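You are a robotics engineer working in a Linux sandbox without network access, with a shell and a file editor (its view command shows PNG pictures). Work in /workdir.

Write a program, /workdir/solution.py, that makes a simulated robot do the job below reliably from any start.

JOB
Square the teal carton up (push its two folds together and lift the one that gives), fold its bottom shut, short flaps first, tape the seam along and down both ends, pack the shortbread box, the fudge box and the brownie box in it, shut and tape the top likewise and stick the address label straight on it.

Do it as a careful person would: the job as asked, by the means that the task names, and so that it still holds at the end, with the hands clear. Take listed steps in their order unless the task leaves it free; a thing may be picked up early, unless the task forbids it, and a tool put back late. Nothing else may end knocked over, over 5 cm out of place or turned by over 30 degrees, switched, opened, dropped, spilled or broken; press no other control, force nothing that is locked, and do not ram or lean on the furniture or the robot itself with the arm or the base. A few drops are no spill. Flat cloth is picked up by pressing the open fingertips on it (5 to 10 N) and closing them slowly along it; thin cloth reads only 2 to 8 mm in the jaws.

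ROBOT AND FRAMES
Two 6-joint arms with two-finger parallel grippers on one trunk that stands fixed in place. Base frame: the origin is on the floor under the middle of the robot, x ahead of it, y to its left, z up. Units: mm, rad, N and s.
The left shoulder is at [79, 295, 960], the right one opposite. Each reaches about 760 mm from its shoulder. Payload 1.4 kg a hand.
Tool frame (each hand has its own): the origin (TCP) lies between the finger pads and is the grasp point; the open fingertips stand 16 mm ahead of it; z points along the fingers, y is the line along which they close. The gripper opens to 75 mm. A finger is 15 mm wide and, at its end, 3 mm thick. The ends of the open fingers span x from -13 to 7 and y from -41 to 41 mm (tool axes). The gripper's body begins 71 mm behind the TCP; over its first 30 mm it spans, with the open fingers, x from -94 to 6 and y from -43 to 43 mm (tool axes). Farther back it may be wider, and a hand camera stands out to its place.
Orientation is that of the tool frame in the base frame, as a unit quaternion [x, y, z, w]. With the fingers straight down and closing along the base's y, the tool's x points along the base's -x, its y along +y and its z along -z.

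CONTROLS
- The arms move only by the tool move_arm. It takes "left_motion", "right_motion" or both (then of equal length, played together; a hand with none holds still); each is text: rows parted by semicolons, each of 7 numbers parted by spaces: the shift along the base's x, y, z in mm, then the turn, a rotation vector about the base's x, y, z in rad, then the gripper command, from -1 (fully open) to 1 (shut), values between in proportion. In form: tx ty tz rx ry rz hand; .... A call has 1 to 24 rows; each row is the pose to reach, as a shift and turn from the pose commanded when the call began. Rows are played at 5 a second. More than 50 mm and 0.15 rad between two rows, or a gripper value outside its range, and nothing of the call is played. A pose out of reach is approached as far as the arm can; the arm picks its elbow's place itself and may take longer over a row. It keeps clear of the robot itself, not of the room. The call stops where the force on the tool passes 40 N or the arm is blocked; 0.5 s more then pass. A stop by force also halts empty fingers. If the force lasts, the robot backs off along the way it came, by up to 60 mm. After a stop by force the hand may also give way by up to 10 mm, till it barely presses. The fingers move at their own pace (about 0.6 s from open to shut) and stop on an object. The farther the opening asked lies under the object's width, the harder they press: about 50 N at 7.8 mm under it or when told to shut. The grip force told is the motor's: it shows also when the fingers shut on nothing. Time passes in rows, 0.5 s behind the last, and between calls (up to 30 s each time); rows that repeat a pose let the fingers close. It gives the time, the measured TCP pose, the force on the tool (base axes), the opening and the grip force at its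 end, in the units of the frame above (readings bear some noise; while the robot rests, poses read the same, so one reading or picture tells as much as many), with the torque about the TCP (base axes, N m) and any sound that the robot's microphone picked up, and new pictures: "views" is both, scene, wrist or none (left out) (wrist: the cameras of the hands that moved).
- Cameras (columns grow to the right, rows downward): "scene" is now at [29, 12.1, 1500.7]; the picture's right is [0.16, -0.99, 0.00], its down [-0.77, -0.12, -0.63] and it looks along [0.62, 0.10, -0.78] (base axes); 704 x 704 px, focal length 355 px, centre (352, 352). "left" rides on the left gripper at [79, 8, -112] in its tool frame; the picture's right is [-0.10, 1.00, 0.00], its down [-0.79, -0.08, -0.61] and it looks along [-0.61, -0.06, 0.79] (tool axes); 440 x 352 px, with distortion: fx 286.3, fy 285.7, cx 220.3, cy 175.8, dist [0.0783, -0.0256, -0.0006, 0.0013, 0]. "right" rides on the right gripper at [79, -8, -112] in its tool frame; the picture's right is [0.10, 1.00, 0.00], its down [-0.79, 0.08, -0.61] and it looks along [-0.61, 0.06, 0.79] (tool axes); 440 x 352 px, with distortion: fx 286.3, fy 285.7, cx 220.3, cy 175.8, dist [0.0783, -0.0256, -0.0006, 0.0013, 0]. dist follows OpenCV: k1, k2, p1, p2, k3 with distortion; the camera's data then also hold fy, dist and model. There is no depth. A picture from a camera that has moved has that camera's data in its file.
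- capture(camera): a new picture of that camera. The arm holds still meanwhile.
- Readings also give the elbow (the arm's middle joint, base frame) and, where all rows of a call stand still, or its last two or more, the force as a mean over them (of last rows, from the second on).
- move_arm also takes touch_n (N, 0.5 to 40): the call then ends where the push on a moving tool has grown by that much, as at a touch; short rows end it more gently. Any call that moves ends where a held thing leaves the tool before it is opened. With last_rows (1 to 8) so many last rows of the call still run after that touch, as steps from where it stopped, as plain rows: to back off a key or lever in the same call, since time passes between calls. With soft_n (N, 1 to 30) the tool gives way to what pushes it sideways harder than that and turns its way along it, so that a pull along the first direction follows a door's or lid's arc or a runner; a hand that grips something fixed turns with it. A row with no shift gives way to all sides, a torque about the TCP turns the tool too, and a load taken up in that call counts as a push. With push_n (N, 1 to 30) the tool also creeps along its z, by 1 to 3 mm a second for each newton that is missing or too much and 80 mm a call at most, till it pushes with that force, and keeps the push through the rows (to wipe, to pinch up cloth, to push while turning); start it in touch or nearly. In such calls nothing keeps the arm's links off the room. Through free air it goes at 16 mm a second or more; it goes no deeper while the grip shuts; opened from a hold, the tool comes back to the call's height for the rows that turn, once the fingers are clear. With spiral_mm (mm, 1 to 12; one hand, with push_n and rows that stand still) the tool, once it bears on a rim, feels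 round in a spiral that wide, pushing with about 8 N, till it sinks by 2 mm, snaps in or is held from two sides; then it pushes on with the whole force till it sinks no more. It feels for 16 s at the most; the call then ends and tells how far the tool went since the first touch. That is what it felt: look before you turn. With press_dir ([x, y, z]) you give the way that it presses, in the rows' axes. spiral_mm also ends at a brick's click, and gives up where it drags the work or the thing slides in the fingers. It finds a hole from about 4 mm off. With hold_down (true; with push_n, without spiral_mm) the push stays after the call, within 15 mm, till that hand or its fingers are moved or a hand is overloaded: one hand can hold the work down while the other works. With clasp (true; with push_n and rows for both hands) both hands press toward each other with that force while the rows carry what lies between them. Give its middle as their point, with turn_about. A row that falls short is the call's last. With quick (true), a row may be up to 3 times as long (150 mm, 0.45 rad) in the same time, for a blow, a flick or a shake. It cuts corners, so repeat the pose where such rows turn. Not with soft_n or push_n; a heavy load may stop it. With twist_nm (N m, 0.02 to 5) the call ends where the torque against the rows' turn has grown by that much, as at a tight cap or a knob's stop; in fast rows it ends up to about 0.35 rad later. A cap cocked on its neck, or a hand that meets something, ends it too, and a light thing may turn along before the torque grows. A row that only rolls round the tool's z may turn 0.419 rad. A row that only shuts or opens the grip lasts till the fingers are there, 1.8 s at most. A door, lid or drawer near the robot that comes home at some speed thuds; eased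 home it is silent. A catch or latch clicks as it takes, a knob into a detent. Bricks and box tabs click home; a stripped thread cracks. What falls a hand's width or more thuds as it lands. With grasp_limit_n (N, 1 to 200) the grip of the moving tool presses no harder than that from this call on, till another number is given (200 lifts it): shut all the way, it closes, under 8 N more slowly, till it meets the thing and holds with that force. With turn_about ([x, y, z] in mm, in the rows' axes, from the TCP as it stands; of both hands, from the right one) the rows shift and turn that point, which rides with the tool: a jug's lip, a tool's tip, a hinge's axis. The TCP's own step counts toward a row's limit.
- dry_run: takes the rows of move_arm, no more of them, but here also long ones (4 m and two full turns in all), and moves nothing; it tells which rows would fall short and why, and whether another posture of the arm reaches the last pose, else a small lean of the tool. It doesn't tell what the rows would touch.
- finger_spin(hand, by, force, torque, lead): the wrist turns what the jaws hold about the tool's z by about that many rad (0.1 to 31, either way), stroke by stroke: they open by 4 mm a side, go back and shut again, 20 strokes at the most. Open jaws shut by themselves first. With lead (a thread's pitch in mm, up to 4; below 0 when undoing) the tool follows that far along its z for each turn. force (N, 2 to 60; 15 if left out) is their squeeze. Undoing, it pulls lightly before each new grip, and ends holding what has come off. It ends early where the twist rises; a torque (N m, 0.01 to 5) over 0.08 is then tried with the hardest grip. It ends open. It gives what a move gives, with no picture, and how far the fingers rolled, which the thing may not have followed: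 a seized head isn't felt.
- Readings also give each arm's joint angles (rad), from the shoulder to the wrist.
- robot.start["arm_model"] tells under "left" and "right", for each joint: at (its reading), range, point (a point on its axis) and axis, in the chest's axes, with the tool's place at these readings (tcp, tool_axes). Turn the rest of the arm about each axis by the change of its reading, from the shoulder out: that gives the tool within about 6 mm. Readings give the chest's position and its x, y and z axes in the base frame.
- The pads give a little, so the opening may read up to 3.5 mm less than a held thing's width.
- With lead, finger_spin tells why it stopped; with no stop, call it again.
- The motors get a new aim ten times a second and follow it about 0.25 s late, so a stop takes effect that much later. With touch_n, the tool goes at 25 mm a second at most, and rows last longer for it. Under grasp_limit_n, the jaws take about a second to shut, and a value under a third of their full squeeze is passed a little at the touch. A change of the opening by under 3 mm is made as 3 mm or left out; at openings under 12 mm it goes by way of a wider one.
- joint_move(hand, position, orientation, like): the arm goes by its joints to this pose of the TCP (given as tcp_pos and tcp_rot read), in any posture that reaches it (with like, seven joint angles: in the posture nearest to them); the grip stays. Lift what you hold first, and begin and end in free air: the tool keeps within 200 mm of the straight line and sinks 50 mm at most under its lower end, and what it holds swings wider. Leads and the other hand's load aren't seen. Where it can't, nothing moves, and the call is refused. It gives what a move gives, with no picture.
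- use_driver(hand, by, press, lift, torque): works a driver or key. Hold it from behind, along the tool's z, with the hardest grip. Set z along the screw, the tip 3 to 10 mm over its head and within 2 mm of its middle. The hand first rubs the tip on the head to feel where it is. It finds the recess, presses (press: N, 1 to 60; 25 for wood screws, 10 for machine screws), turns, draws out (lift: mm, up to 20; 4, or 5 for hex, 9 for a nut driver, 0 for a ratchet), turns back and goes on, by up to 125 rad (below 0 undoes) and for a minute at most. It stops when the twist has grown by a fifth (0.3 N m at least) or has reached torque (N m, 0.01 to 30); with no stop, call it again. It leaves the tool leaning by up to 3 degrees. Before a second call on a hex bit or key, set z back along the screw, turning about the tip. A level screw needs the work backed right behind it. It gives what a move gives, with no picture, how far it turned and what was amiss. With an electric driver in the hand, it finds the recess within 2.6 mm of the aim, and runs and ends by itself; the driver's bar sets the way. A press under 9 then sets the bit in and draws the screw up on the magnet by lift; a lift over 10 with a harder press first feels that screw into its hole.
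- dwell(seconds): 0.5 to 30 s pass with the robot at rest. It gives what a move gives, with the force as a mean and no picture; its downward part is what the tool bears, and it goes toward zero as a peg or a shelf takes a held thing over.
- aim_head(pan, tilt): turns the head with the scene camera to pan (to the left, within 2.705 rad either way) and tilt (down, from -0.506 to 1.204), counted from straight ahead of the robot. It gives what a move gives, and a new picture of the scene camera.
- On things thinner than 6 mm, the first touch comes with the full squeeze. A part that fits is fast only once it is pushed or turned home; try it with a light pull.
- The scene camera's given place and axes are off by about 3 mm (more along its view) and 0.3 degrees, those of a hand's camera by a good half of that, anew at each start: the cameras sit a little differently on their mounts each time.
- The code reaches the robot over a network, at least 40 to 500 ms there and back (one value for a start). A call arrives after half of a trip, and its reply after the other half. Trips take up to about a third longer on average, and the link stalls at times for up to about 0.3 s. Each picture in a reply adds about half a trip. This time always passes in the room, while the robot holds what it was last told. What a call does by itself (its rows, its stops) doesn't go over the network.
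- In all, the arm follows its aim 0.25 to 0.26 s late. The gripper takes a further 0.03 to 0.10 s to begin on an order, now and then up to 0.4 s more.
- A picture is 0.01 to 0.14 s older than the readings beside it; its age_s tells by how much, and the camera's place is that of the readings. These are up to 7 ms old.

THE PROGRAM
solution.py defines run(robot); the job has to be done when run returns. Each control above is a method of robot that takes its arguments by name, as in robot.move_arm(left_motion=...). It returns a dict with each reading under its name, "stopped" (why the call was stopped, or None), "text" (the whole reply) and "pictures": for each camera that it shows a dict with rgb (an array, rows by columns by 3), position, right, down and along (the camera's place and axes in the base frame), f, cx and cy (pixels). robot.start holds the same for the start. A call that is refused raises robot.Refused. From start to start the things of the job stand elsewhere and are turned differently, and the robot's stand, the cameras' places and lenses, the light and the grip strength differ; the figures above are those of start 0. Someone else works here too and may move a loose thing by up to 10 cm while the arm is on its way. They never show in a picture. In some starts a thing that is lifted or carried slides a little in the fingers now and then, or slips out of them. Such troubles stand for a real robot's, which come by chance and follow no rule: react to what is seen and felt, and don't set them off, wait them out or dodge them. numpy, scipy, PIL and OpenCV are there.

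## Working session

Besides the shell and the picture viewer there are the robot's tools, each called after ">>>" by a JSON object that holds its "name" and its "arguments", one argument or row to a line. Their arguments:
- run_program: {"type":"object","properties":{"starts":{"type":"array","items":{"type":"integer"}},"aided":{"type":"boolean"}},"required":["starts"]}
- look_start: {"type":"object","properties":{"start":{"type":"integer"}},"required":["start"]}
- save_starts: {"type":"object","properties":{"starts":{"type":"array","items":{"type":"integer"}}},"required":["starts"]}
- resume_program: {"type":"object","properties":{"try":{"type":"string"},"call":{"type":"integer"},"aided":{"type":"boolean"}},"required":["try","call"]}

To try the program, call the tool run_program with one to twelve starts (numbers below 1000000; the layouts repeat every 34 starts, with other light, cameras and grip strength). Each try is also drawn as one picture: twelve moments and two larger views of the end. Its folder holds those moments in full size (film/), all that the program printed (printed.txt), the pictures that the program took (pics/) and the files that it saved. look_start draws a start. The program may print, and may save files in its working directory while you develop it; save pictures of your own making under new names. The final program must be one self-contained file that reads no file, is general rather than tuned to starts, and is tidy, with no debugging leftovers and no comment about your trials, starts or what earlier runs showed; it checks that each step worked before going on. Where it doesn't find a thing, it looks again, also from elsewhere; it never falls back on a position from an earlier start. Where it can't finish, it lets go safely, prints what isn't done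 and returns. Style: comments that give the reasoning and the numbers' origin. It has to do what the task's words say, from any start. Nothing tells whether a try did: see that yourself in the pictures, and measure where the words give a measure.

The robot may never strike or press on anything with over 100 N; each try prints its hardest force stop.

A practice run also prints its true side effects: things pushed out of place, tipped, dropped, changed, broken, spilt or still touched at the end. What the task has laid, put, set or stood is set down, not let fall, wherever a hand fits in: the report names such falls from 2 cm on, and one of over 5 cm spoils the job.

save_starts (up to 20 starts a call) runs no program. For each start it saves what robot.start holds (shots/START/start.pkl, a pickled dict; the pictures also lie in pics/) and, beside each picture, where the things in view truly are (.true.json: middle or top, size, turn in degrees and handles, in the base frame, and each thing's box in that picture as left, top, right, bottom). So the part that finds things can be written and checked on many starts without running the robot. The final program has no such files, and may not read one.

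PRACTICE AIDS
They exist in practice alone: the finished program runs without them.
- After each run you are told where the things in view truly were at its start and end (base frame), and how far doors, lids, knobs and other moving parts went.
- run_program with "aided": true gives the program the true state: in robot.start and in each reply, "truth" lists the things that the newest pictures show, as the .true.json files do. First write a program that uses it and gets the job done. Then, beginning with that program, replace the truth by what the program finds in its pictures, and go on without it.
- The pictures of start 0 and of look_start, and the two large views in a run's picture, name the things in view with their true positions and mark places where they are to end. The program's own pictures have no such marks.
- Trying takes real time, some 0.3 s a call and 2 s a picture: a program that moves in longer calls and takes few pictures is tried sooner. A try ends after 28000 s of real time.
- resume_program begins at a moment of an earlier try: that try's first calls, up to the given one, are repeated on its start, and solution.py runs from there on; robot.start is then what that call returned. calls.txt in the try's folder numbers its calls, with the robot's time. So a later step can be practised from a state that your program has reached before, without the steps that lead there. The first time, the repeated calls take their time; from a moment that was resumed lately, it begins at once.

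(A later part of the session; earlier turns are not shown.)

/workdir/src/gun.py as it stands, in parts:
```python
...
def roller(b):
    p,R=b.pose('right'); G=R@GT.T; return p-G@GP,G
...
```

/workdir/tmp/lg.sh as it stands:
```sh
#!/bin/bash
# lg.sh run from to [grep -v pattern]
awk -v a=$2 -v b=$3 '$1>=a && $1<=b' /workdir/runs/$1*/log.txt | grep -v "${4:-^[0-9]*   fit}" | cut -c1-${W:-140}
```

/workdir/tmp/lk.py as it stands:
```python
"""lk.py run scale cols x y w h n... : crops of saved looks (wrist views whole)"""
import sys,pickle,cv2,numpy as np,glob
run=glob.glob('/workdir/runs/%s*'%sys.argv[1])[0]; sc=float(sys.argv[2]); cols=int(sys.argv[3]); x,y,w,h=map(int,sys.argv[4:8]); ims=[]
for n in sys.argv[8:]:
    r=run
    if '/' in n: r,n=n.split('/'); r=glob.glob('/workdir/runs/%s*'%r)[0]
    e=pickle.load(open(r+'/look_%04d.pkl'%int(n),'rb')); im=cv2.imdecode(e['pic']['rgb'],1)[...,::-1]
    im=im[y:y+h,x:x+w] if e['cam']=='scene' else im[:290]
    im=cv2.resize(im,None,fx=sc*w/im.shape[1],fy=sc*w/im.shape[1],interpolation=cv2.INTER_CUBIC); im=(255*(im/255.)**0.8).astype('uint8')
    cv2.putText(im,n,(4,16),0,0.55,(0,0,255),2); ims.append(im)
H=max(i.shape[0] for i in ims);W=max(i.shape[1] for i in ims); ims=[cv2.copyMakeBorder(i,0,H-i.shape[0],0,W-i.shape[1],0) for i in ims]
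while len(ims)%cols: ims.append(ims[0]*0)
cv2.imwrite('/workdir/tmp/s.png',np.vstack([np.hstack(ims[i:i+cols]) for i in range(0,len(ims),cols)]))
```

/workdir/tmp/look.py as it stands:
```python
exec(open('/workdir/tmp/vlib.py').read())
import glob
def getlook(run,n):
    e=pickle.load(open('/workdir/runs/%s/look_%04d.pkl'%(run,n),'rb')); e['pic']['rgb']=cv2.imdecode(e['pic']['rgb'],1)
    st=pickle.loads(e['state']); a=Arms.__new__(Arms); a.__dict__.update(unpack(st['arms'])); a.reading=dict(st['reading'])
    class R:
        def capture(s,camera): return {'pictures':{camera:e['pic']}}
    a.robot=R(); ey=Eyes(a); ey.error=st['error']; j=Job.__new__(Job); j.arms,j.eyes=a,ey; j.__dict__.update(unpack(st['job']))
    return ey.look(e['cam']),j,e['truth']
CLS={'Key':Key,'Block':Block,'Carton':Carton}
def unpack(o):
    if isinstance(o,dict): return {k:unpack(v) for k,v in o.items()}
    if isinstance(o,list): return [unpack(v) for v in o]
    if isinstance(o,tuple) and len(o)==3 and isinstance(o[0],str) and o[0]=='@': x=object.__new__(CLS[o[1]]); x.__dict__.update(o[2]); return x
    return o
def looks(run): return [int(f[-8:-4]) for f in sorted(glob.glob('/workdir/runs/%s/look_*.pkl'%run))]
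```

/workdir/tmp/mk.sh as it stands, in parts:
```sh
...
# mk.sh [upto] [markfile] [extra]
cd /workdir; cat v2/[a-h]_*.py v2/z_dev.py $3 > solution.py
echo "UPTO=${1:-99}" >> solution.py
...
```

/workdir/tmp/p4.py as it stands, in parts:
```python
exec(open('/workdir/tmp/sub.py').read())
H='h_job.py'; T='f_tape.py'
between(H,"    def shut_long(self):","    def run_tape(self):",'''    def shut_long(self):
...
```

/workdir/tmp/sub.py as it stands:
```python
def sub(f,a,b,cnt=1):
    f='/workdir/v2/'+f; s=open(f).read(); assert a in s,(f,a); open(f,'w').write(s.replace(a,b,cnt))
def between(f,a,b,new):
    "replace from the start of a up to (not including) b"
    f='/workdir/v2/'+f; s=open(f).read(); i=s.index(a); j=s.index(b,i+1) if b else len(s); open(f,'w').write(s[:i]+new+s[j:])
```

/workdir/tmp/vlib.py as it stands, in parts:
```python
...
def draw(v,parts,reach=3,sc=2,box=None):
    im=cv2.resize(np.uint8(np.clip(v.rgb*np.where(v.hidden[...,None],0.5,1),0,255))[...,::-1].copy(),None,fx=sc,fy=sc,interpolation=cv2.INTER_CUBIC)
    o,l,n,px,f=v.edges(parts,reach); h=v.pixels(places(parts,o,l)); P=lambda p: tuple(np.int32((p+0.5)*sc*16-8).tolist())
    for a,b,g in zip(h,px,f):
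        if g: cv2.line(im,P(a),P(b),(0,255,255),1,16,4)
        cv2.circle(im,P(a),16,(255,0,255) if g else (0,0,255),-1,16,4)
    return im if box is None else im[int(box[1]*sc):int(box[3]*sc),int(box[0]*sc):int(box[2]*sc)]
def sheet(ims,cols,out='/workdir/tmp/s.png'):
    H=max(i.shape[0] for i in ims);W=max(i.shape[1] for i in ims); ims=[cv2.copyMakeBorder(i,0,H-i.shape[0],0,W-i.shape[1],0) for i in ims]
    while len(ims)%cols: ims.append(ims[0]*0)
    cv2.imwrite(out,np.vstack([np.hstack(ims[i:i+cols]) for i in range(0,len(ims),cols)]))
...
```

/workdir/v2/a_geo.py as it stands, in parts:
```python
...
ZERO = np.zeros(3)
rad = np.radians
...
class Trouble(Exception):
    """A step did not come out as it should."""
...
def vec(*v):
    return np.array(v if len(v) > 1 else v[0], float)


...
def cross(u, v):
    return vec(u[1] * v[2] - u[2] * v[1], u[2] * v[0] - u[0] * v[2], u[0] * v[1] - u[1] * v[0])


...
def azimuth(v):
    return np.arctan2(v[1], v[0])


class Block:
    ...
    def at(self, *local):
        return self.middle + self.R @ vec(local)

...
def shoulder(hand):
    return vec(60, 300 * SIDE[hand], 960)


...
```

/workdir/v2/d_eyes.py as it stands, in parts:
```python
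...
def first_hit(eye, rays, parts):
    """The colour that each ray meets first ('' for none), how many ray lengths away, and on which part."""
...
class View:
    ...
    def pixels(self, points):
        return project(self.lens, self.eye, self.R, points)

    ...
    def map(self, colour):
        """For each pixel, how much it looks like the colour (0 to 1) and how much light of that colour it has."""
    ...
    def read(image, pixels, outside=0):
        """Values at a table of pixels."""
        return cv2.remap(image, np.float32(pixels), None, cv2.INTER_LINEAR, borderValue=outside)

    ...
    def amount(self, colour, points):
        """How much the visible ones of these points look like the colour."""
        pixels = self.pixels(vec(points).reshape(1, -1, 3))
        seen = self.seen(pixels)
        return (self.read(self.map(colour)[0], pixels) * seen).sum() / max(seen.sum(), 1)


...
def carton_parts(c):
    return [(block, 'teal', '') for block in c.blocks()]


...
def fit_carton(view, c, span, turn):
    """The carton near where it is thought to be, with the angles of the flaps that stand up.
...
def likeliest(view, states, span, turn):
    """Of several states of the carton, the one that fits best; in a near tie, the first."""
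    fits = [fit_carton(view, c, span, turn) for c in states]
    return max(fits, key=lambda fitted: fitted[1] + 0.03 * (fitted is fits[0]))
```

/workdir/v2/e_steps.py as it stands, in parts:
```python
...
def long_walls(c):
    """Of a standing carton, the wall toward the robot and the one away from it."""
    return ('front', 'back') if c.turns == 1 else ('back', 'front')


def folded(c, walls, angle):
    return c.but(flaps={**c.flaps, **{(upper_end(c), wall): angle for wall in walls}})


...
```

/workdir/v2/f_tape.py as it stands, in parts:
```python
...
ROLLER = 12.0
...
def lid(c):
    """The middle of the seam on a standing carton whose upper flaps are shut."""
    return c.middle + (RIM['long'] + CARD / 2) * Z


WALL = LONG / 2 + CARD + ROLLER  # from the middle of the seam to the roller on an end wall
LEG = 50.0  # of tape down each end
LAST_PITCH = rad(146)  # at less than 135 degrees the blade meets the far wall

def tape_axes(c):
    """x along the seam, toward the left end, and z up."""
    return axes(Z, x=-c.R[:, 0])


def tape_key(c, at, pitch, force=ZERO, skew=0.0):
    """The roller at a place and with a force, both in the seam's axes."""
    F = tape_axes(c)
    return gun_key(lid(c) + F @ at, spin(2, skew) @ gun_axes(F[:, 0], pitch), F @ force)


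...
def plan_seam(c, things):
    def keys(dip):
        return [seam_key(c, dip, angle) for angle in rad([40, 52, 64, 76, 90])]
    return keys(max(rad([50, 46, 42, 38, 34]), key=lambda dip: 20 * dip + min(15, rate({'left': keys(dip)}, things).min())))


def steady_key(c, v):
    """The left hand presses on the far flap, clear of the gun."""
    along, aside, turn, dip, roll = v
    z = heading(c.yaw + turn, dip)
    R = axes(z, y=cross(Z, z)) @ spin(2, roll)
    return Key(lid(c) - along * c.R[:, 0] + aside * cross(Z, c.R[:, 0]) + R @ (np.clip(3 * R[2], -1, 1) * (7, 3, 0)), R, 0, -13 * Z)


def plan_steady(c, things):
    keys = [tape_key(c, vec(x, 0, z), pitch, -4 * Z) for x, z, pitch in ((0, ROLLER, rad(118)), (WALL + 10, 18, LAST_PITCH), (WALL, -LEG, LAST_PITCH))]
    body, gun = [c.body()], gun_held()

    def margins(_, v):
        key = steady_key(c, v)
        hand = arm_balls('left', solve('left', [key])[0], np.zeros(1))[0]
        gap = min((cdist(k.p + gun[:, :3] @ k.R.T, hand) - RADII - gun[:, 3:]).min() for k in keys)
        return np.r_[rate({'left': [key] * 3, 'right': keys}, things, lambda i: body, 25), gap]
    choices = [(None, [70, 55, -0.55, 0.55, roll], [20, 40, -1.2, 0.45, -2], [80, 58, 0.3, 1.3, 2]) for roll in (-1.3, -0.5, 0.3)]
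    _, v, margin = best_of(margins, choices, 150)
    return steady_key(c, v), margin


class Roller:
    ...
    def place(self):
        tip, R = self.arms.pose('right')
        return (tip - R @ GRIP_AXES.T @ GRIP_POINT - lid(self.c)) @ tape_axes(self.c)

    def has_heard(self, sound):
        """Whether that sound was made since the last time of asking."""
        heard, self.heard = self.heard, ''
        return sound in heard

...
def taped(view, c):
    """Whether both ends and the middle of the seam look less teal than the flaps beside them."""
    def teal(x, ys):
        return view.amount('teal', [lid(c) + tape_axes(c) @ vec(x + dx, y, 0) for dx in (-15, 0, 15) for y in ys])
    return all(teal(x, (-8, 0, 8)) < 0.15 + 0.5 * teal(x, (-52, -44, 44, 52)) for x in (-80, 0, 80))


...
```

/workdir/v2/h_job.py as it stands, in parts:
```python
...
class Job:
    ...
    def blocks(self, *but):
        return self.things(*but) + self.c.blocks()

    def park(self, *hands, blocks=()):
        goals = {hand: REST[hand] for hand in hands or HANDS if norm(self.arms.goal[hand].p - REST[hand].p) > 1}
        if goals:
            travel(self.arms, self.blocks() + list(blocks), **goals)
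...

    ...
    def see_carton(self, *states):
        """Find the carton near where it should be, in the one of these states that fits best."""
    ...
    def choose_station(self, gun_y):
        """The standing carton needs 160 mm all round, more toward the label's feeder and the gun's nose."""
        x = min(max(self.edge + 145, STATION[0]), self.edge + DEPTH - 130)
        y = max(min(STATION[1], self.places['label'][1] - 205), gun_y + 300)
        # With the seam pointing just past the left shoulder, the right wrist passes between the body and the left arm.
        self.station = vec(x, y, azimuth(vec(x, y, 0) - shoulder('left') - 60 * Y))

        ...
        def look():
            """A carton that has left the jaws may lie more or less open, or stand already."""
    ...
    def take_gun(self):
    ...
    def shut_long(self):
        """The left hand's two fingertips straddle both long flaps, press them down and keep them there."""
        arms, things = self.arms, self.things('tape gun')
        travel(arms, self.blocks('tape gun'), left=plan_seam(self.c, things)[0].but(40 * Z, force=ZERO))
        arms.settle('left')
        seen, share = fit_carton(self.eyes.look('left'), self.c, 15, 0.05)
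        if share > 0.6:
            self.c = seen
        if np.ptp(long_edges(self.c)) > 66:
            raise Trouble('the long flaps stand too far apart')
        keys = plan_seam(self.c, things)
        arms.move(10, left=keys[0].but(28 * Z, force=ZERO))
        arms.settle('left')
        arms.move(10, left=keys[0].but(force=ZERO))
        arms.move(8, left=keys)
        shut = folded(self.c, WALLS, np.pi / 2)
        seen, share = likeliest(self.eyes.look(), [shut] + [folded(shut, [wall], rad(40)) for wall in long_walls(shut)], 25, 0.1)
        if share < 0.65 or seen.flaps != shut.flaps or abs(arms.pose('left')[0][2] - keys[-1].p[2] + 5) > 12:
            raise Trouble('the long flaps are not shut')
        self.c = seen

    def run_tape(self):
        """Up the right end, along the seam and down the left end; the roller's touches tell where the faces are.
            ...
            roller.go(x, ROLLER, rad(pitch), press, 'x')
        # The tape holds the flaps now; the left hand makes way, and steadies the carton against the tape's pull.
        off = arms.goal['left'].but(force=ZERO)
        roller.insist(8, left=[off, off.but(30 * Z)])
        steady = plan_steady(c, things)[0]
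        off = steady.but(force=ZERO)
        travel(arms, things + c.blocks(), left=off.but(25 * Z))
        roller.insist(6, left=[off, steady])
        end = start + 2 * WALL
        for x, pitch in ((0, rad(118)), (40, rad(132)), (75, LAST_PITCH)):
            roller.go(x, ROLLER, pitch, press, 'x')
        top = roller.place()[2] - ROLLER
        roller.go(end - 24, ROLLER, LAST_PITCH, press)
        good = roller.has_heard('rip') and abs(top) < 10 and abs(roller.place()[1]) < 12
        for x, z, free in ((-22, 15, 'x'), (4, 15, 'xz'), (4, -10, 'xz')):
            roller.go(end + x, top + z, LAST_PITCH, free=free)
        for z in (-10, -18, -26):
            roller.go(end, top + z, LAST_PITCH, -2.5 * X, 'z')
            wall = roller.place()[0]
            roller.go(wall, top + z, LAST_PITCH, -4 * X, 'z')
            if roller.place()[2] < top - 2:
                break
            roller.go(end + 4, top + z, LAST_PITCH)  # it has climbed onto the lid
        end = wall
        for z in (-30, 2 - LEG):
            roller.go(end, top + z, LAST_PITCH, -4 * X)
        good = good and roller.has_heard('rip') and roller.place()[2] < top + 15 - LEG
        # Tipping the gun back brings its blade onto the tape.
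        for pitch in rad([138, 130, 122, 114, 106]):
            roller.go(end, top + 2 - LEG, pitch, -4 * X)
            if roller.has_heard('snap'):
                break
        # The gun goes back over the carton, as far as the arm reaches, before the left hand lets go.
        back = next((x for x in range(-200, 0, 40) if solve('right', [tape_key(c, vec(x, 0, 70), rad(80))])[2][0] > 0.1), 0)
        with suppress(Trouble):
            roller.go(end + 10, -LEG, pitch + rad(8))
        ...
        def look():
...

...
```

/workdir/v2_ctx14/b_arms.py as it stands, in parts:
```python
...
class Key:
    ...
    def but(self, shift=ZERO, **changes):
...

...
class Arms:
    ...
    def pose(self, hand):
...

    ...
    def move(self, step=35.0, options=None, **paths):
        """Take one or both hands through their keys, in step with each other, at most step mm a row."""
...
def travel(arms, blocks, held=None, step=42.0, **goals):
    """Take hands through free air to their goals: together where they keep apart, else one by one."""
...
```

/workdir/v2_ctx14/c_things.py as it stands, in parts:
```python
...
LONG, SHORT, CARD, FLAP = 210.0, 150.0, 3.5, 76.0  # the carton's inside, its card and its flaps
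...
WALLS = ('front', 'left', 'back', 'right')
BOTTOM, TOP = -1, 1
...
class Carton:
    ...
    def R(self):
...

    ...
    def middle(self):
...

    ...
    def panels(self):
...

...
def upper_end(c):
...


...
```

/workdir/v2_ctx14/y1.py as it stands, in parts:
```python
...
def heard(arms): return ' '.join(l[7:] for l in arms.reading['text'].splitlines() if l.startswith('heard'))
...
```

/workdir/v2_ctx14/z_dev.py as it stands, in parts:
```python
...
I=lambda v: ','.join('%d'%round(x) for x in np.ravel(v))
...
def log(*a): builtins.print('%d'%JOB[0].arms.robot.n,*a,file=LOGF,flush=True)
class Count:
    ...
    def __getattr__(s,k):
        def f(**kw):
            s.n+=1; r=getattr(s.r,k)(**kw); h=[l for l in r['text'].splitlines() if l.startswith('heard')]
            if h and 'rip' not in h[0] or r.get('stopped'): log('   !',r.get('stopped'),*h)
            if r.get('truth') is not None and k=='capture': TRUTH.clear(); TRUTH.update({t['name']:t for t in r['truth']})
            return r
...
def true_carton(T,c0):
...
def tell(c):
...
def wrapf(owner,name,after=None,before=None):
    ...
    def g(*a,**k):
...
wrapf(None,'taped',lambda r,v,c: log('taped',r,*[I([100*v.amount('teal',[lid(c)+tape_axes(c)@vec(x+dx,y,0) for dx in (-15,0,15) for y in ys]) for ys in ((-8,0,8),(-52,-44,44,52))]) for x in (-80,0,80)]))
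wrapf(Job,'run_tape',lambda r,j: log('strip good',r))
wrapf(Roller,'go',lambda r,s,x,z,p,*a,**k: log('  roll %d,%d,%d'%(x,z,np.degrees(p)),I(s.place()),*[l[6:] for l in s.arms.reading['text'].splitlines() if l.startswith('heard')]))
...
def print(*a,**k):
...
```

```bash
cd /workdir; export OMP_NUM_THREADS=1; cat > tmp/t1.py <<'E'
exec(open('/workdir/tmp/look.py').read())
v,j,T=getlook('098_start37',253); shut=j.c; ims=[]
for c in [shut] + [folded(shut, [wall], rad(45)) for wall in long_walls(shut)]:
    s,sh=fit_carton(v,c,15,0.05); print(I(s.middle),sh,np.degrees([s.flaps[BOTTOM,w] for w in long_walls(s)])); ims.append(draw(v,carton_parts(s),3,1))
sheet(ims,3)
def leg(view,c):
    def teal(ys): return view.amount('teal',[lid(c)+tape_axes(c)@vec(LONG/2+CARD,y,z) for y in ys for z in (-8,-14,-20)])
    return I([100*teal((-8,0,8)),100*teal((-52,-44,44,52))])
for run in sorted(glob.glob('runs/09[0-8]_*')):
    L=open(run+'/log.txt').read().splitlines(); run=run[5:]
    for n in [int(l.split()[0]) for l in L if ' taped ' in l]:
        v,j,T=getlook(run,n); c=fit_carton(v,j.c,30,0.2)[0]; print(run,n,c.turns,leg(v,c))
E
python3 tmp/t1.py
```

```text
478,-151,866 0.20481927710843373 [90. 90.]
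481,-155,866 0.4715909090909091 [45. 90.]
487,-151,866 0.5855263157894737 [90.   40.82]
090_start24 291 1 0,100
094_start35 336 1 0,100
094_start43 324 1 0,100
094_start43 658 3 0,100
094_start54 275 1 0,100
094_start54 483 3 0,100
094_start58 267 1 0,100
094_start58 519 3 0,100
094_start60 294 1 0,100
094_start60 495 3 0,100
098_start37 301 1 6,100
```

View /workdir/tmp/s.png

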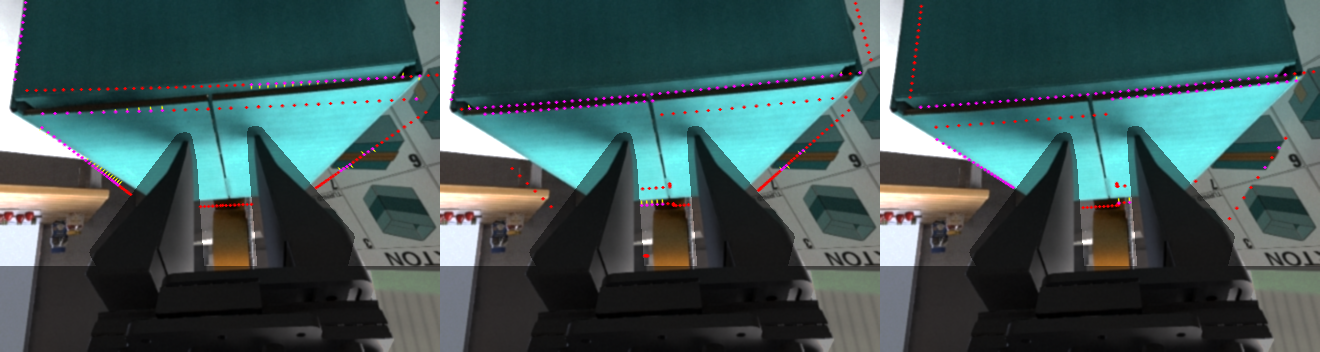

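```bash
cd /workdir; export OMP_NUM_THREADS=1; cat > tmp/e1.py <<'E'
exec(open('tmp/sub.py').read())
sub('f_tape.py','''def steady_key(c, v):''','''def stands_up(view, c, wall):
    """How teal the picture is where this long flap, were it still up, would show beside the shut carton."""
    flap = folded(c, [wall], rad(55)).panels()[upper_end(c), wall]
    points = vec([flap.at(x, y, 0) for x in np.linspace(-100, 100, 21) for y in np.linspace(-20, 30, 11)])
    return view.amount('teal', points[first_hit(view.eye, points - 12 * Z - view.eye, carton_parts(c))[0] == ''])


def steady_key(c, v):''')
sub('h_job.py','''        shut = folded(self.c, WALLS, np.pi / 2)
        seen, share = likeliest(self.eyes.look(), [shut] + [folded(shut, [wall], rad(40)) for wall in long_walls(shut)], 25, 0.1)
        if share < 0.65 or seen.flaps != shut.flaps or abs(arms.pose('left')[0][2] - keys[-1].p[2] + 5) > 12:
            raise Trouble('the long flaps are not shut')
        self.c = seen
''','''        (seen, share), close = fit_carton(self.eyes.look(), folded(self.c, WALLS, np.pi / 2), 25, 0.1), self.eyes.look('left')
        sunk = keys[-1].p[2] - arms.pose('left')[0][2]
        if share < 0.45 or abs(sunk - 5) > 12 or max(stands_up(close, seen, wall) for wall in long_walls(seen)) > 0.75:
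            raise Trouble('the long flaps are not shut')
        self.c = seen
''')
sub('h_job.py','''        # With the seam pointing just past the left shoulder, the right wrist passes between the body and the left arm.
        self.station = vec(x, y, azimuth(vec(x, y, 0) - shoulder('left') - 60 * Y))''','''        self.station = vec(x, y, best_yaw(x, y))''')
sub('f_tape.py','''def tape_axes(c):''','''def best_yaw(x, y):
    """With the seam pointing at the left shoulder, the right wrist passes between the body and the left elbow."""
    return azimuth(vec(x, y, 0) - shoulder('left') - 15 * Y)


def gun_skew(c):
    """On a carton that is turned too far to the right, the gun is held askew at the seam's end."""
    return np.clip(best_yaw(*c.middle[:2]) - rad(3) - c.yaw, 0, rad(6))


def tape_axes(c):''')
sub('f_tape.py',"keys = [tape_key(c, vec(x, 0, z), pitch, -4 * Z) for x, z, pitch in ((0, ROLLER, rad(118)), (WALL + 10, 18, LAST_PITCH), (WALL, -LEG, LAST_PITCH))]",
"""way = (0, ROLLER, rad(118)), (WALL + 10, 18, LAST_PITCH), (WALL, -LEG, LAST_PITCH)
    keys = [tape_key(c, vec(x, 0, z), pitch, -4 * Z, gun_skew(c)) for x, z, pitch in way]""")
sub('h_job.py','''        end = start + 2 * WALL
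''','''        end, roller.skew = start + 2 * WALL, gun_skew(c)
''')
sub('f_tape.py','''        heard, self.heard = self.heard, ''
        return sound in heard''','''        heard, self.heard = self.heard, self.heard.replace(sound, '')
        return sound in heard''')
sub('h_job.py','''good = good and roller.has_heard('rip') and roller.place()[2] < top + 15 - LEG
''','''good = good and roller.has_heard('rip') and not roller.has_heard('snap') and roller.place()[2] < top + 15 - LEG
''')
sub('z_dev.py',"            if r.get('truth') is not None","            for l in r['text'].splitlines():\n                if 'leant' in l or 'out of reach' in l: log('   !',l[:150])\n            if r.get('truth') is not None")
sub('z_dev.py',"wrapf(Job,'run_tape',lambda","wrapf(None,'stands_up',lambda r,v,c,w: log('  stands',w,'%.2f'%r))\nwrapf(Job,'run_tape',lambda")
E
python3 tmp/e1.py; cat > tmp/x1.py <<'E'
def prelude(job):
    self=job; arms=job.arms
    self.take_gun()
    things=self.things('tape gun'); log('skew',np.degrees(gun_skew(self.c)))
    for aside in (26,-26):
        keys = [k.but(aside*cross(Z,self.c.R[:,0])*f) for f,k in zip((1,1,.6,0,0),plan_seam(self.c, things))]
        travel(arms, self.blocks('tape gun'), left=keys[0].but(40 * Z, force=ZERO))
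        arms.move(10, left=keys[0].but(force=ZERO))
        for k in keys:
            with suppress(Trouble): arms.move(8, left=k.but(force=k.force*0.7))
        close=self.eyes.look('left'); self.eyes.look(); log('bad',aside,tell(true_carton(TRUTH,self.c)))
        for w in long_walls(self.c): stands_up(close,folded(self.c,WALLS,np.pi/2),w)
        for k in [k.but(force=ZERO) for k in keys[::-1]]+[keys[0].but(40*Z,force=ZERO)]:
            with suppress(Trouble): arms.move(8, left=k)
    self.park('left'); self.c=fit_carton(self.eyes.look(),self.c,30,0.2)[0]
    self.shut_long()
    self.run_tape(); taped(self.see_carton(), self.c)
E
tmp/mk.sh 4 runs/094_start37/mark_4.pkl tmp/x1.py
```

```text
(no output)
```

>>> {"name": "resume_program", "arguments": {
  "try": "094_start37",
  "call": 230,
  "aided": true
}}

```text
start 37: the program ran to its end; ended at 756 s after 58 calls; force stops 0; side effects: oc carton back bottom is still touched; oc carton front bottom is still touched; oc gun is still touched; picture: runs/100_start37/film.png
truly, at the start (base frame, mm): teal carton middle [375.0, -205.0, 742.0], turned -90.0 degrees; shortbread box middle [281.0, -4.0, 759.0], turned 100.0 degrees; teal carton inside top [330.0, -205.0, 818.0], turned -90.0 degrees; fudge box middle [406.0, -51.0, 756.0], turned -8.0 degrees; brownie box middle [560.0, -170.0, 758.0], turned -90.0 degrees; address label middle [493.0, 45.0, 815.0], turned -90.0 degrees; swirl lollipop middle [348.0, 318.0, 779.0], turned -90.0 degrees; swirl lollipop middle [348.0, 258.0, 779.0], turned -90.0 degrees; teal carton front bottom flap middle [286.0, -205.0, 742.0], turned to 0.0 degrees (shut 90.0, open 0.0); peppermint stick middle [301.0, 258.0, 772.0], turned 0.0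 degrees; teal carton left bottom flap middle [290.0, -175.0, 748.0], turned to 0.0 degrees (shut 90.0, open 0.0); teal carton back bottom flap middle [286.0, -355.0, 751.0], turned to 0.0 degrees (shut 90.0, open 0.0); gingerbread roof middle [455.0, 324.0, 792.0], turned 0.0 degrees; teal carton left wall middle [375.0, -175.0, 748.0], turned to 2.0 degrees (shut 90.0, open 0.0); teal carton back wall middle [375.0, -355.0, 751.0], turned to 178.0 degrees (shut 90.0, open 0.0); gingerbread roof middle [455.0, 280.0, 792.0], turned 0.0 degrees
truly, at the end (base frame, mm): teal carton middle [530.0, -158.0, 866.0], turned 126.0 degrees; teal carton inside top [468.0, -203.0, 911.0], turned 126.0 degrees; teal carton right bottom flap middle [427.0, -148.0, 913.0], turned to 90.0 degrees (shut 90.0, open 0.0); red tape gun middle [615.0, -370.0, 1000.0], turned 115.0 degrees; teal carton right wall middle [405.0, -117.0, 866.0], turned to 89.8 degrees (shut 90.0, open 0.0); teal carton back bottom flap middle [437.0, -226.0, 917.0], turned to 90.3 degrees (shut 90.0, open 0.0); teal carton front bottom flap middle [499.0, -180.0, 917.0], turned to 90.3 degrees (shut 90.0, open 0.0); teal carton back wall middle [406.0, -249.0, 866.0], turned to 90.2 degrees (shut 90.0, open 0.0); teal carton left bottom flap middle [509.0, -258.0, 913.0], turned to 90.1 degrees (shut 90.0, open 0.0); teal carton left wall middle [532.0, -289.0, 866.0], turned to 89.8 degrees (shut 90.0, open 0.0); carton leaflet middle [706.0, -230.0, 873.0], turned -88.0 degrees; window handle middle [879.0, -494.0, 1327.0], turned to 0.0 degrees (shut 0.0, open 90.0)
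truly, parts that move: teal carton front bottom flap turns from 90 (shut) to 0 (open) degrees: 0 at the start, 0 to 90.3 on the way, 90.3 at the end; teal carton left bottom flap turns from 90 (shut) to 0 (open) degrees: 0 at the start, 0 to 90.1 on the way, 90.1 at the end; teal carton back bottom flap turns from 90 (shut) to 0 (open) degrees: 0 at the start, 0 to 90.3 on the way, 90.3 at the end; teal carton left wall turns from 90 (shut) to 0 (open) degrees: 2 at the start, 2 to 89.8 on the way, 89.8 at the end; teal carton back wall turns from 90 (shut) to 0 (open) degrees: 178 at the start, 89.9 to 178 on the way, 90.2 at the end; teal carton back top flap turns from 90 (shut) to 0 (open) degrees: 1 at the start, -0.8 to 2.5 on the way, 0.8 at the end; window handle turns from 0 (shut) to 90 (open) degrees: 0 at the start, 0 to 0 on the way, 0 at the end; teal carton right bottom flap turns from 90 (shut) to 0 (open) degrees: 86.2 at the start, 86.2 to 90 on the way, 90 at the end
TROUBLE Trouble('the long flaps are not shut') [('prelude', 2738), ('shut_long', 2383)]
```

```bash
cd /workdir; W=160 tmp/lg.sh 100_start37 245 390 XXX
```

```text
245   hold tape gun 21.9
245 skew 5.221619418076765
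255 bad 26 473,-179 y-53 t1 s90 f42,86,34,86
255   stands front 1.00
255   stands back 0.78
270 bad -26 470,-187 y-57 t1 s90 f89,90,90,90
270   stands front 0.01
270   stands back 1.00
279   carton 30 0.66 465,-200 y-53 t1 s90 f47,90,50,90 true 469,-204 y-54 t1 s90 f46,87,49,87
279 SHUT_LONG
282   carton 15 0.39 476,-229 y-53 t1 s90 f47,90,50,90 true 469,-204 y-54 t1 s90 f46,87,49,87
286   carton 25 0.94 467,-199 y-53 t1 s90 f90,90,90,90 true 468,-203 y-54 t1 s90 f90,90,90,90
287   stands front 0.00
287   stands back 0.93
287 PRINT TROUBLE Trouble('the long flaps are not shut') [('prelude', 2738), ('shut_long', 2383)]
287 PRINT
```

```bash
cd /workdir; export OMP_NUM_THREADS=1; cat > tmp/t1.py <<'E'
exec(open('/workdir/tmp/look.py').read())
ims=[]
for run,n,sc in (('100_start37',254,255),('100_start37',269,270),('100_start37',282,279),('100_start37',287,286),('098_start37',253,252)):
    v,j,T=getlook(run,n); c=folded(j.c,WALLS,np.pi/2); c=fit_carton(getlook(run,sc)[0],c,40,0.1)[0]
    im=np.uint8(np.clip(v.rgb,0,255))[...,::-1].copy()
    for wall,col in zip(long_walls(c),((0,0,255),(255,0,255))):
        flap = folded(c, [wall], rad(55)).panels()[upper_end(c), wall]
        points = vec([flap.at(x, y, 0) for x in np.linspace(-100, 100, 21) for y in np.linspace(-20, 30, 11)])
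        points=points[first_hit(v.eye, points - 12 * Z - v.eye, carton_parts(c))[0] == '']; px=v.pixels(points[None])
        for p in px[0][v.seen(px)[0]]: cv2.circle(im,tuple(np.int32(p).tolist()),1,col,-1)
        print(n,wall,round(stands_up(v,c,wall),2))
    ims.append(im); 
    if n in (287,253): ims.append(np.uint8(np.dstack([v.map('teal')[0]*255]*3)))
sheet(ims[:6],3)
E
python3 tmp/t1.py
```

```text
254 front 0.0
254 back 0.95
269 front 0.0
269 back 0.03
282 front 0.43
282 back 0.7
287 front 0.01
287 back 0.96
253 front 0.0
253 back 1.0
```

View /workdir/tmp/s.png

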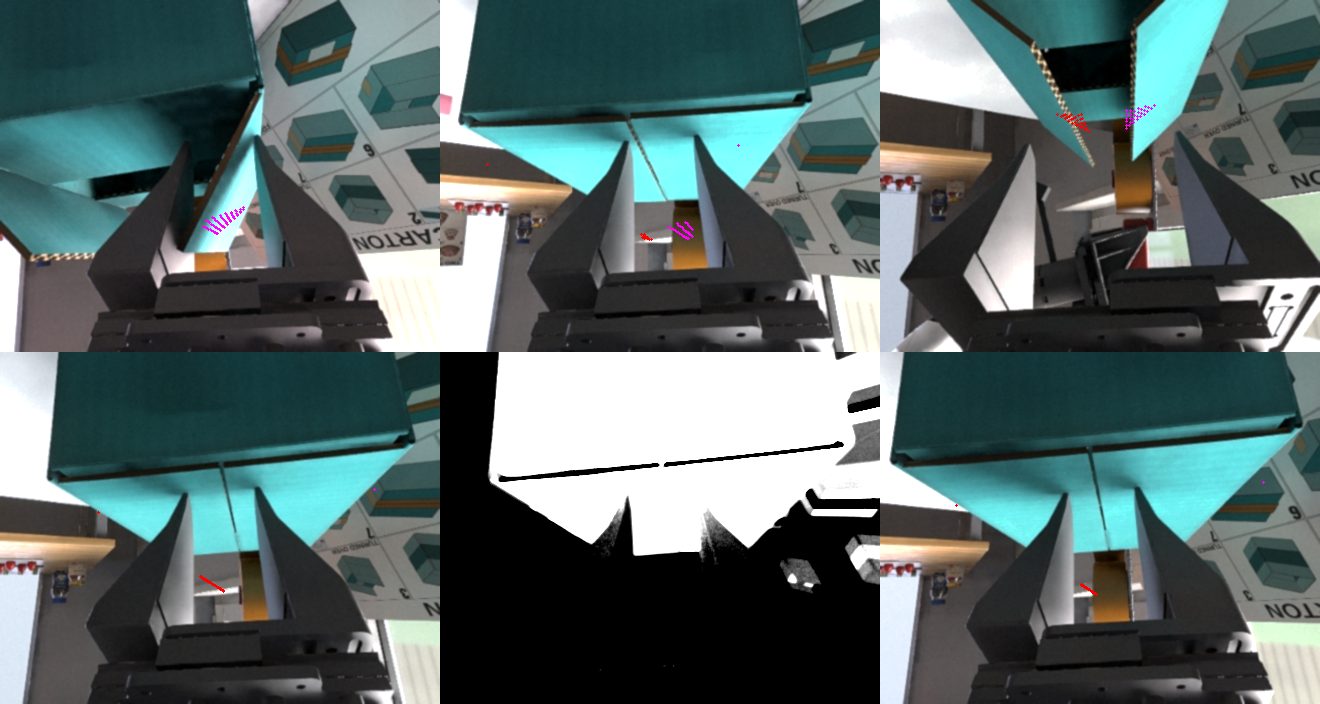

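```bash
cd /workdir; export OMP_NUM_THREADS=1; cat > tmp/e1.py <<'E'
exec(open('tmp/sub.py').read())
between('f_tape.py','def stands_up(','def steady_key(','''def stands_up(view, c):
    """How teal the picture is where the near long flap, had the fingers missed it, would show beyond the shut carton."""
    flap = folded(c, WALLS, rad(50)).panels()[upper_end(c), long_walls(c)[0]]
    points = vec([flap.at(x, y, 0) for x in np.linspace(-95, 95, 39) for y in np.linspace(0, 32, 8)])
    return view.amount('teal', points[first_hit(view.eye, points - 15 * Z - view.eye, carton_parts(c))[0] == ''])


''')
between('h_job.py',"        (seen, share), close = fit_carton","            raise Trouble('the long flaps are not shut')",'''        view, sunk = self.eyes.look(), keys[-1].p[2] - arms.pose('left')[0][2]
        seen, share = fit_carton(view, folded(self.c, WALLS, np.pi / 2), 25, 0.1)
        if share < 0.45 or abs(sunk - 5) > 12 or stands_up(view, seen) > 0.6:
''')
sub('z_dev.py',"lambda r,v,c,w: log('  stands',w,'%.2f'%r)","lambda r,v,c: log('  stands %.2f'%r)")
E
python3 tmp/e1.py; cat > tmp/x1.py <<'E'
def prelude(job):
    self=job; arms=job.arms
    self.take_gun()
    self.shut_long()
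    self.run_tape(); taped(self.see_carton(), self.c)
E
tmp/mk.sh 4 runs/094_start37/mark_4.pkl tmp/x1.py
```

```text
(no output)
```

>>> {"name": "resume_program", "arguments": {
  "try": "094_start37",
  "call": 230,
  "aided": true
}}

```text
start 37: the program ran to its end; ended at 733 s after 41 calls; force stops 0; side effects: oc carton back bottom is still touched; oc carton front bottom is still touched; oc gun is still touched; picture: runs/101_start37/film.png
truly, at the start (base frame, mm): teal carton middle [375.0, -205.0, 742.0], turned -90.0 degrees; shortbread box middle [281.0, -4.0, 759.0], turned 100.0 degrees; teal carton inside top [330.0, -205.0, 818.0], turned -90.0 degrees; fudge box middle [406.0, -51.0, 756.0], turned -8.0 degrees; brownie box middle [560.0, -170.0, 758.0], turned -90.0 degrees; address label middle [493.0, 45.0, 815.0], turned -90.0 degrees; swirl lollipop middle [348.0, 318.0, 779.0], turned -90.0 degrees; swirl lollipop middle [348.0, 258.0, 779.0], turned -90.0 degrees; teal carton front bottom flap middle [286.0, -205.0, 742.0], turned to 0.0 degrees (shut 90.0, open 0.0); peppermint stick middle [301.0, 258.0, 772.0], turned 0.0 degrees; teal carton left bottom flap middle [290.0, -175.0, 748.0], turned to 0.0 degrees (shut 90.0, open 0.0); teal carton back bottom flap middle [286.0, -355.0, 751.0], turned to 0.0 degrees (shut 90.0, open 0.0); gingerbread roof middle [455.0, 324.0, 792.0], turned 0.0 degrees; teal carton left wall middle [375.0, -175.0, 748.0], turned to 2.0 degrees (shut 90.0, open 0.0); teal carton back wall middle [375.0, -355.0, 751.0], turned to 178.0 degrees (shut 90.0, open 0.0); gingerbread roof middle [455.0, 280.0, 792.0], turned 0.0 degrees
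truly, at the end (base frame, mm): teal carton inside top [487.0, -162.0, 911.0], turned 124.0 degrees; teal carton right bottom flap middle [449.0, -105.0, 913.0], turned to 90.0 degrees (shut 90.0, open 0.0); red tape gun middle [607.0, -320.0, 1056.0], turned 79.0 degrees; teal carton front bottom flap middle [519.0, -141.0, 917.0], turned to 90.3 degrees (shut 90.0, open 0.0); teal carton back bottom flap middle [455.0, -183.0, 917.0], turned to 90.3 degrees (shut 90.0, open 0.0); teal carton back wall middle [423.0, -205.0, 866.0], turned to 90.0 degrees (shut 90.0, open 0.0); teal carton left bottom flap middle [525.0, -219.0, 913.0], turned to 90.1 degrees (shut 90.0, open 0.0); teal carton left wall middle [546.0, -251.0, 866.0], turned to 90.0 degrees (shut 90.0, open 0.0); teal carton left top flap middle [546.0, -251.0, 782.0], turned to 0.3 degrees (shut 90.0, open 0.0); carton leaflet middle [706.0, -230.0, 873.0], turned -88.0 degrees; window handle middle [879.0, -494.0, 1327.0], turned to 0.0 degrees (shut 0.0, open 90.0)
truly, parts that move: teal carton front bottom flap turns from 90 (shut) to 0 (open) degrees: 0 at the start, 0 to 90.3 on the way, 90.3 at the end; teal carton left bottom flap turns from 90 (shut) to 0 (open) degrees: 0 at the start, 0 to 90.1 on the way, 90.1 at the end; teal carton back bottom flap turns from 90 (shut) to 0 (open) degrees: 0 at the start, 0 to 90.3 on the way, 90.3 at the end; teal carton left wall turns from 90 (shut) to 0 (open) degrees: 2 at the start, 2 to 90.1 on the way, 90 at the end; teal carton back wall turns from 90 (shut) to 0 (open) degrees: 178 at the start, 89.9 to 178 on the way, 90 at the end; teal carton back top flap turns from 90 (shut) to 0 (open) degrees: 1 at the start, 1 to 1.1 on the way,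 1 at the end; window handle turns from 0 (shut) to 90 (open) degrees: 0 at the start, 0 to 0 on the way, 0 at the end; teal carton right bottom flap turns from 90 (shut) to 0 (open) degrees: 86.2 at the start, 86.2 to 90 on the way, 90 at the end
TROUBLE Trouble('the tape does not stick') [('prelude', 2727), ('run_tape', 2404)]
```

```bash
cd /workdir; W=160 tmp/lg.sh 101_start37 250 390 XXX; n=$(grep taped runs/101_start37/log.txt | cut -d' ' -f1); python3 tmp/lk.py 101_start37 3 1 260 200 220 190 $n
```

```text
252   carton 25 0.67 486,-161 y-53 t1 s90 f90,90,90,90 true 487,-162 y-56 t1 s90 f90,90,90,90
252   stands 0.00
252   seam tip -9,10,-7 33.8 33.5
252 RUN_TAPE
253   roll -135,-50,85 -138,-1,-50
254   roll -126,-50,85 -125,0,-50
255   roll -120,-50,85 -113,2,-48
256   roll -113,-25,85 -112,2,-28
257   roll -113,-2,85 -107,-2,2
258   roll -135,-2,85 -134,3,2
259   roll -135,-50,85 -136,-4,-45
260   roll -126,-50,85 -126,1,-55
261   roll -120,-50,85 -112,3,-48
262   roll -111,-25,85 -111,1,-28
263   roll -111,-2,85 -74,-3,12
264   roll -135,-2,85 -131,3,0
265   roll -135,-50,85 -136,-2,-44
266   roll -126,-50,85 -125,-2,-54
267   roll -120,-50,85 -111,1,-51
268   roll -111,-25,85 -110,3,-28
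269   roll -111,-2,85 -100,-4,7
270   roll -135,-2,85 -132,2,-4
270 PRINT TROUBLE Trouble('the tape does not stick') [('prelude', 2727), ('run_tape', 2404)]
270 PRINTTraceback (most recent call last):
  File "/workdir/tmp/lk.py", line 11, in <module>
    H=max(i.shape[0] for i in ims);W=max(i.shape[1] for i in ims); ims=[cv2.copyMakeBorder(i,0,H-i.shape[0],0,W-i.shape[1],0) for i in ims]
ValueError: max() iterable argument is empty
```

View /workdir/tmp/s.png

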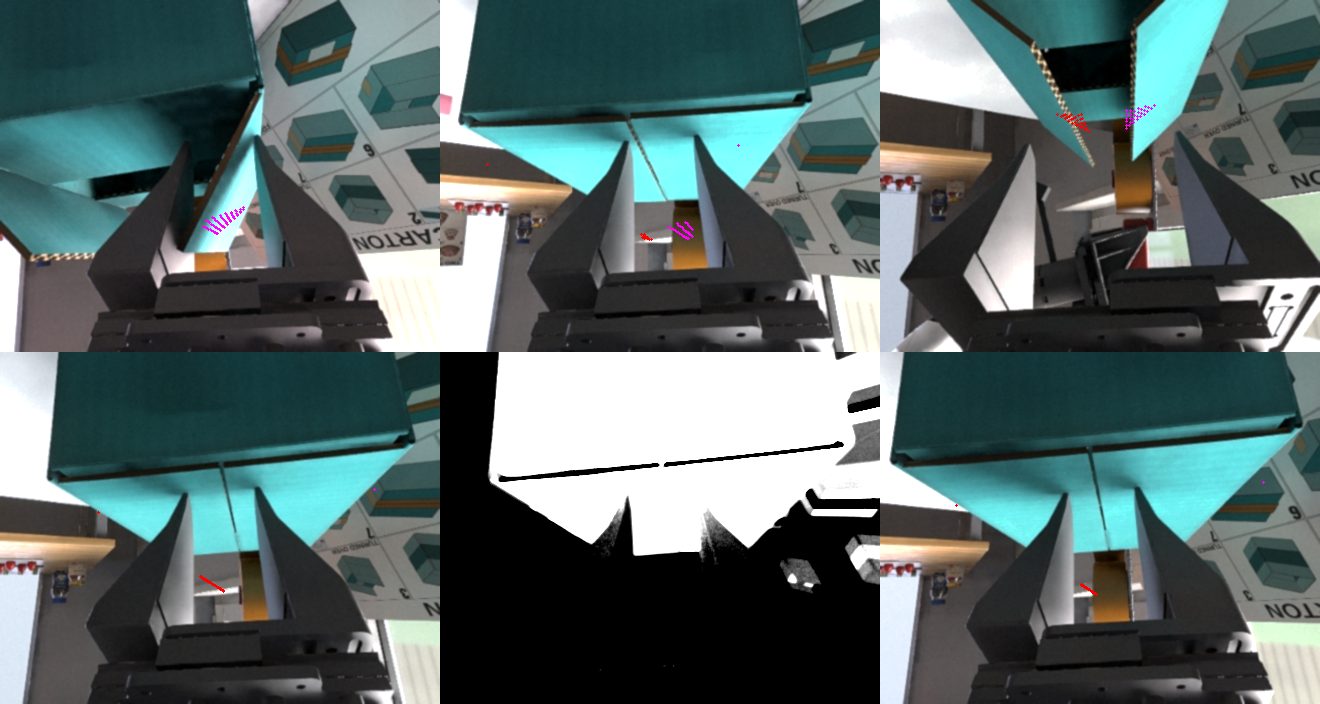

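```bash
cd /workdir; wc -l v2/*.py; cat tmp/mk.sh; cat tmp/x1.py; ls runs | tail -15
```

```text
   196 v2/a_geo.py
   350 v2/b_arms.py
    37 v2/c1.py
   132 v2/c_things.py
   422 v2/d_eyes.py
   339 v2/e_steps.py
   250 v2/f_tape.py
   125 v2/g_pack.py
   794 v2/h_job.py
    15 v2/i_run.py
     5 v2/r1.py
    17 v2/r2.py
     6 v2/r3.py
    11 v2/r4.py
    20 v2/r5.py
    12 v2/r6.py
    12 v2/r7.py
    20 v2/r8.py
    15 v2/r9.py
    83 v2/x_dev.py
   130 v2/y1.py
    90 v2/y2.py
   114 v2/z_dev.py
  3195 total
#!/bin/bash
# mk.sh [upto] [markfile] [extra]
cd /workdir; cat v2/[a-h]_*.py v2/z_dev.py $3 > solution.py
echo "UPTO=${1:-99}" >> solution.py
if [ -n "$2" ]; then python3 -c "print('MARK=%r'%open('$2','rb').read())" >> solution.py; fi
python3 -m py_compile solution.py
def prelude(job):
    self=job; arms=job.arms
    self.take_gun()
    self.shut_long()
    self.run_tape(); taped(self.see_carton(), self.c)
094_start35
094_start37
094_start43
094_start46
094_start54
094_start58
094_start60
094_start73
095_start35
096_start35
097_start37
098_start37
099_start37
100_start37
101_start37
```

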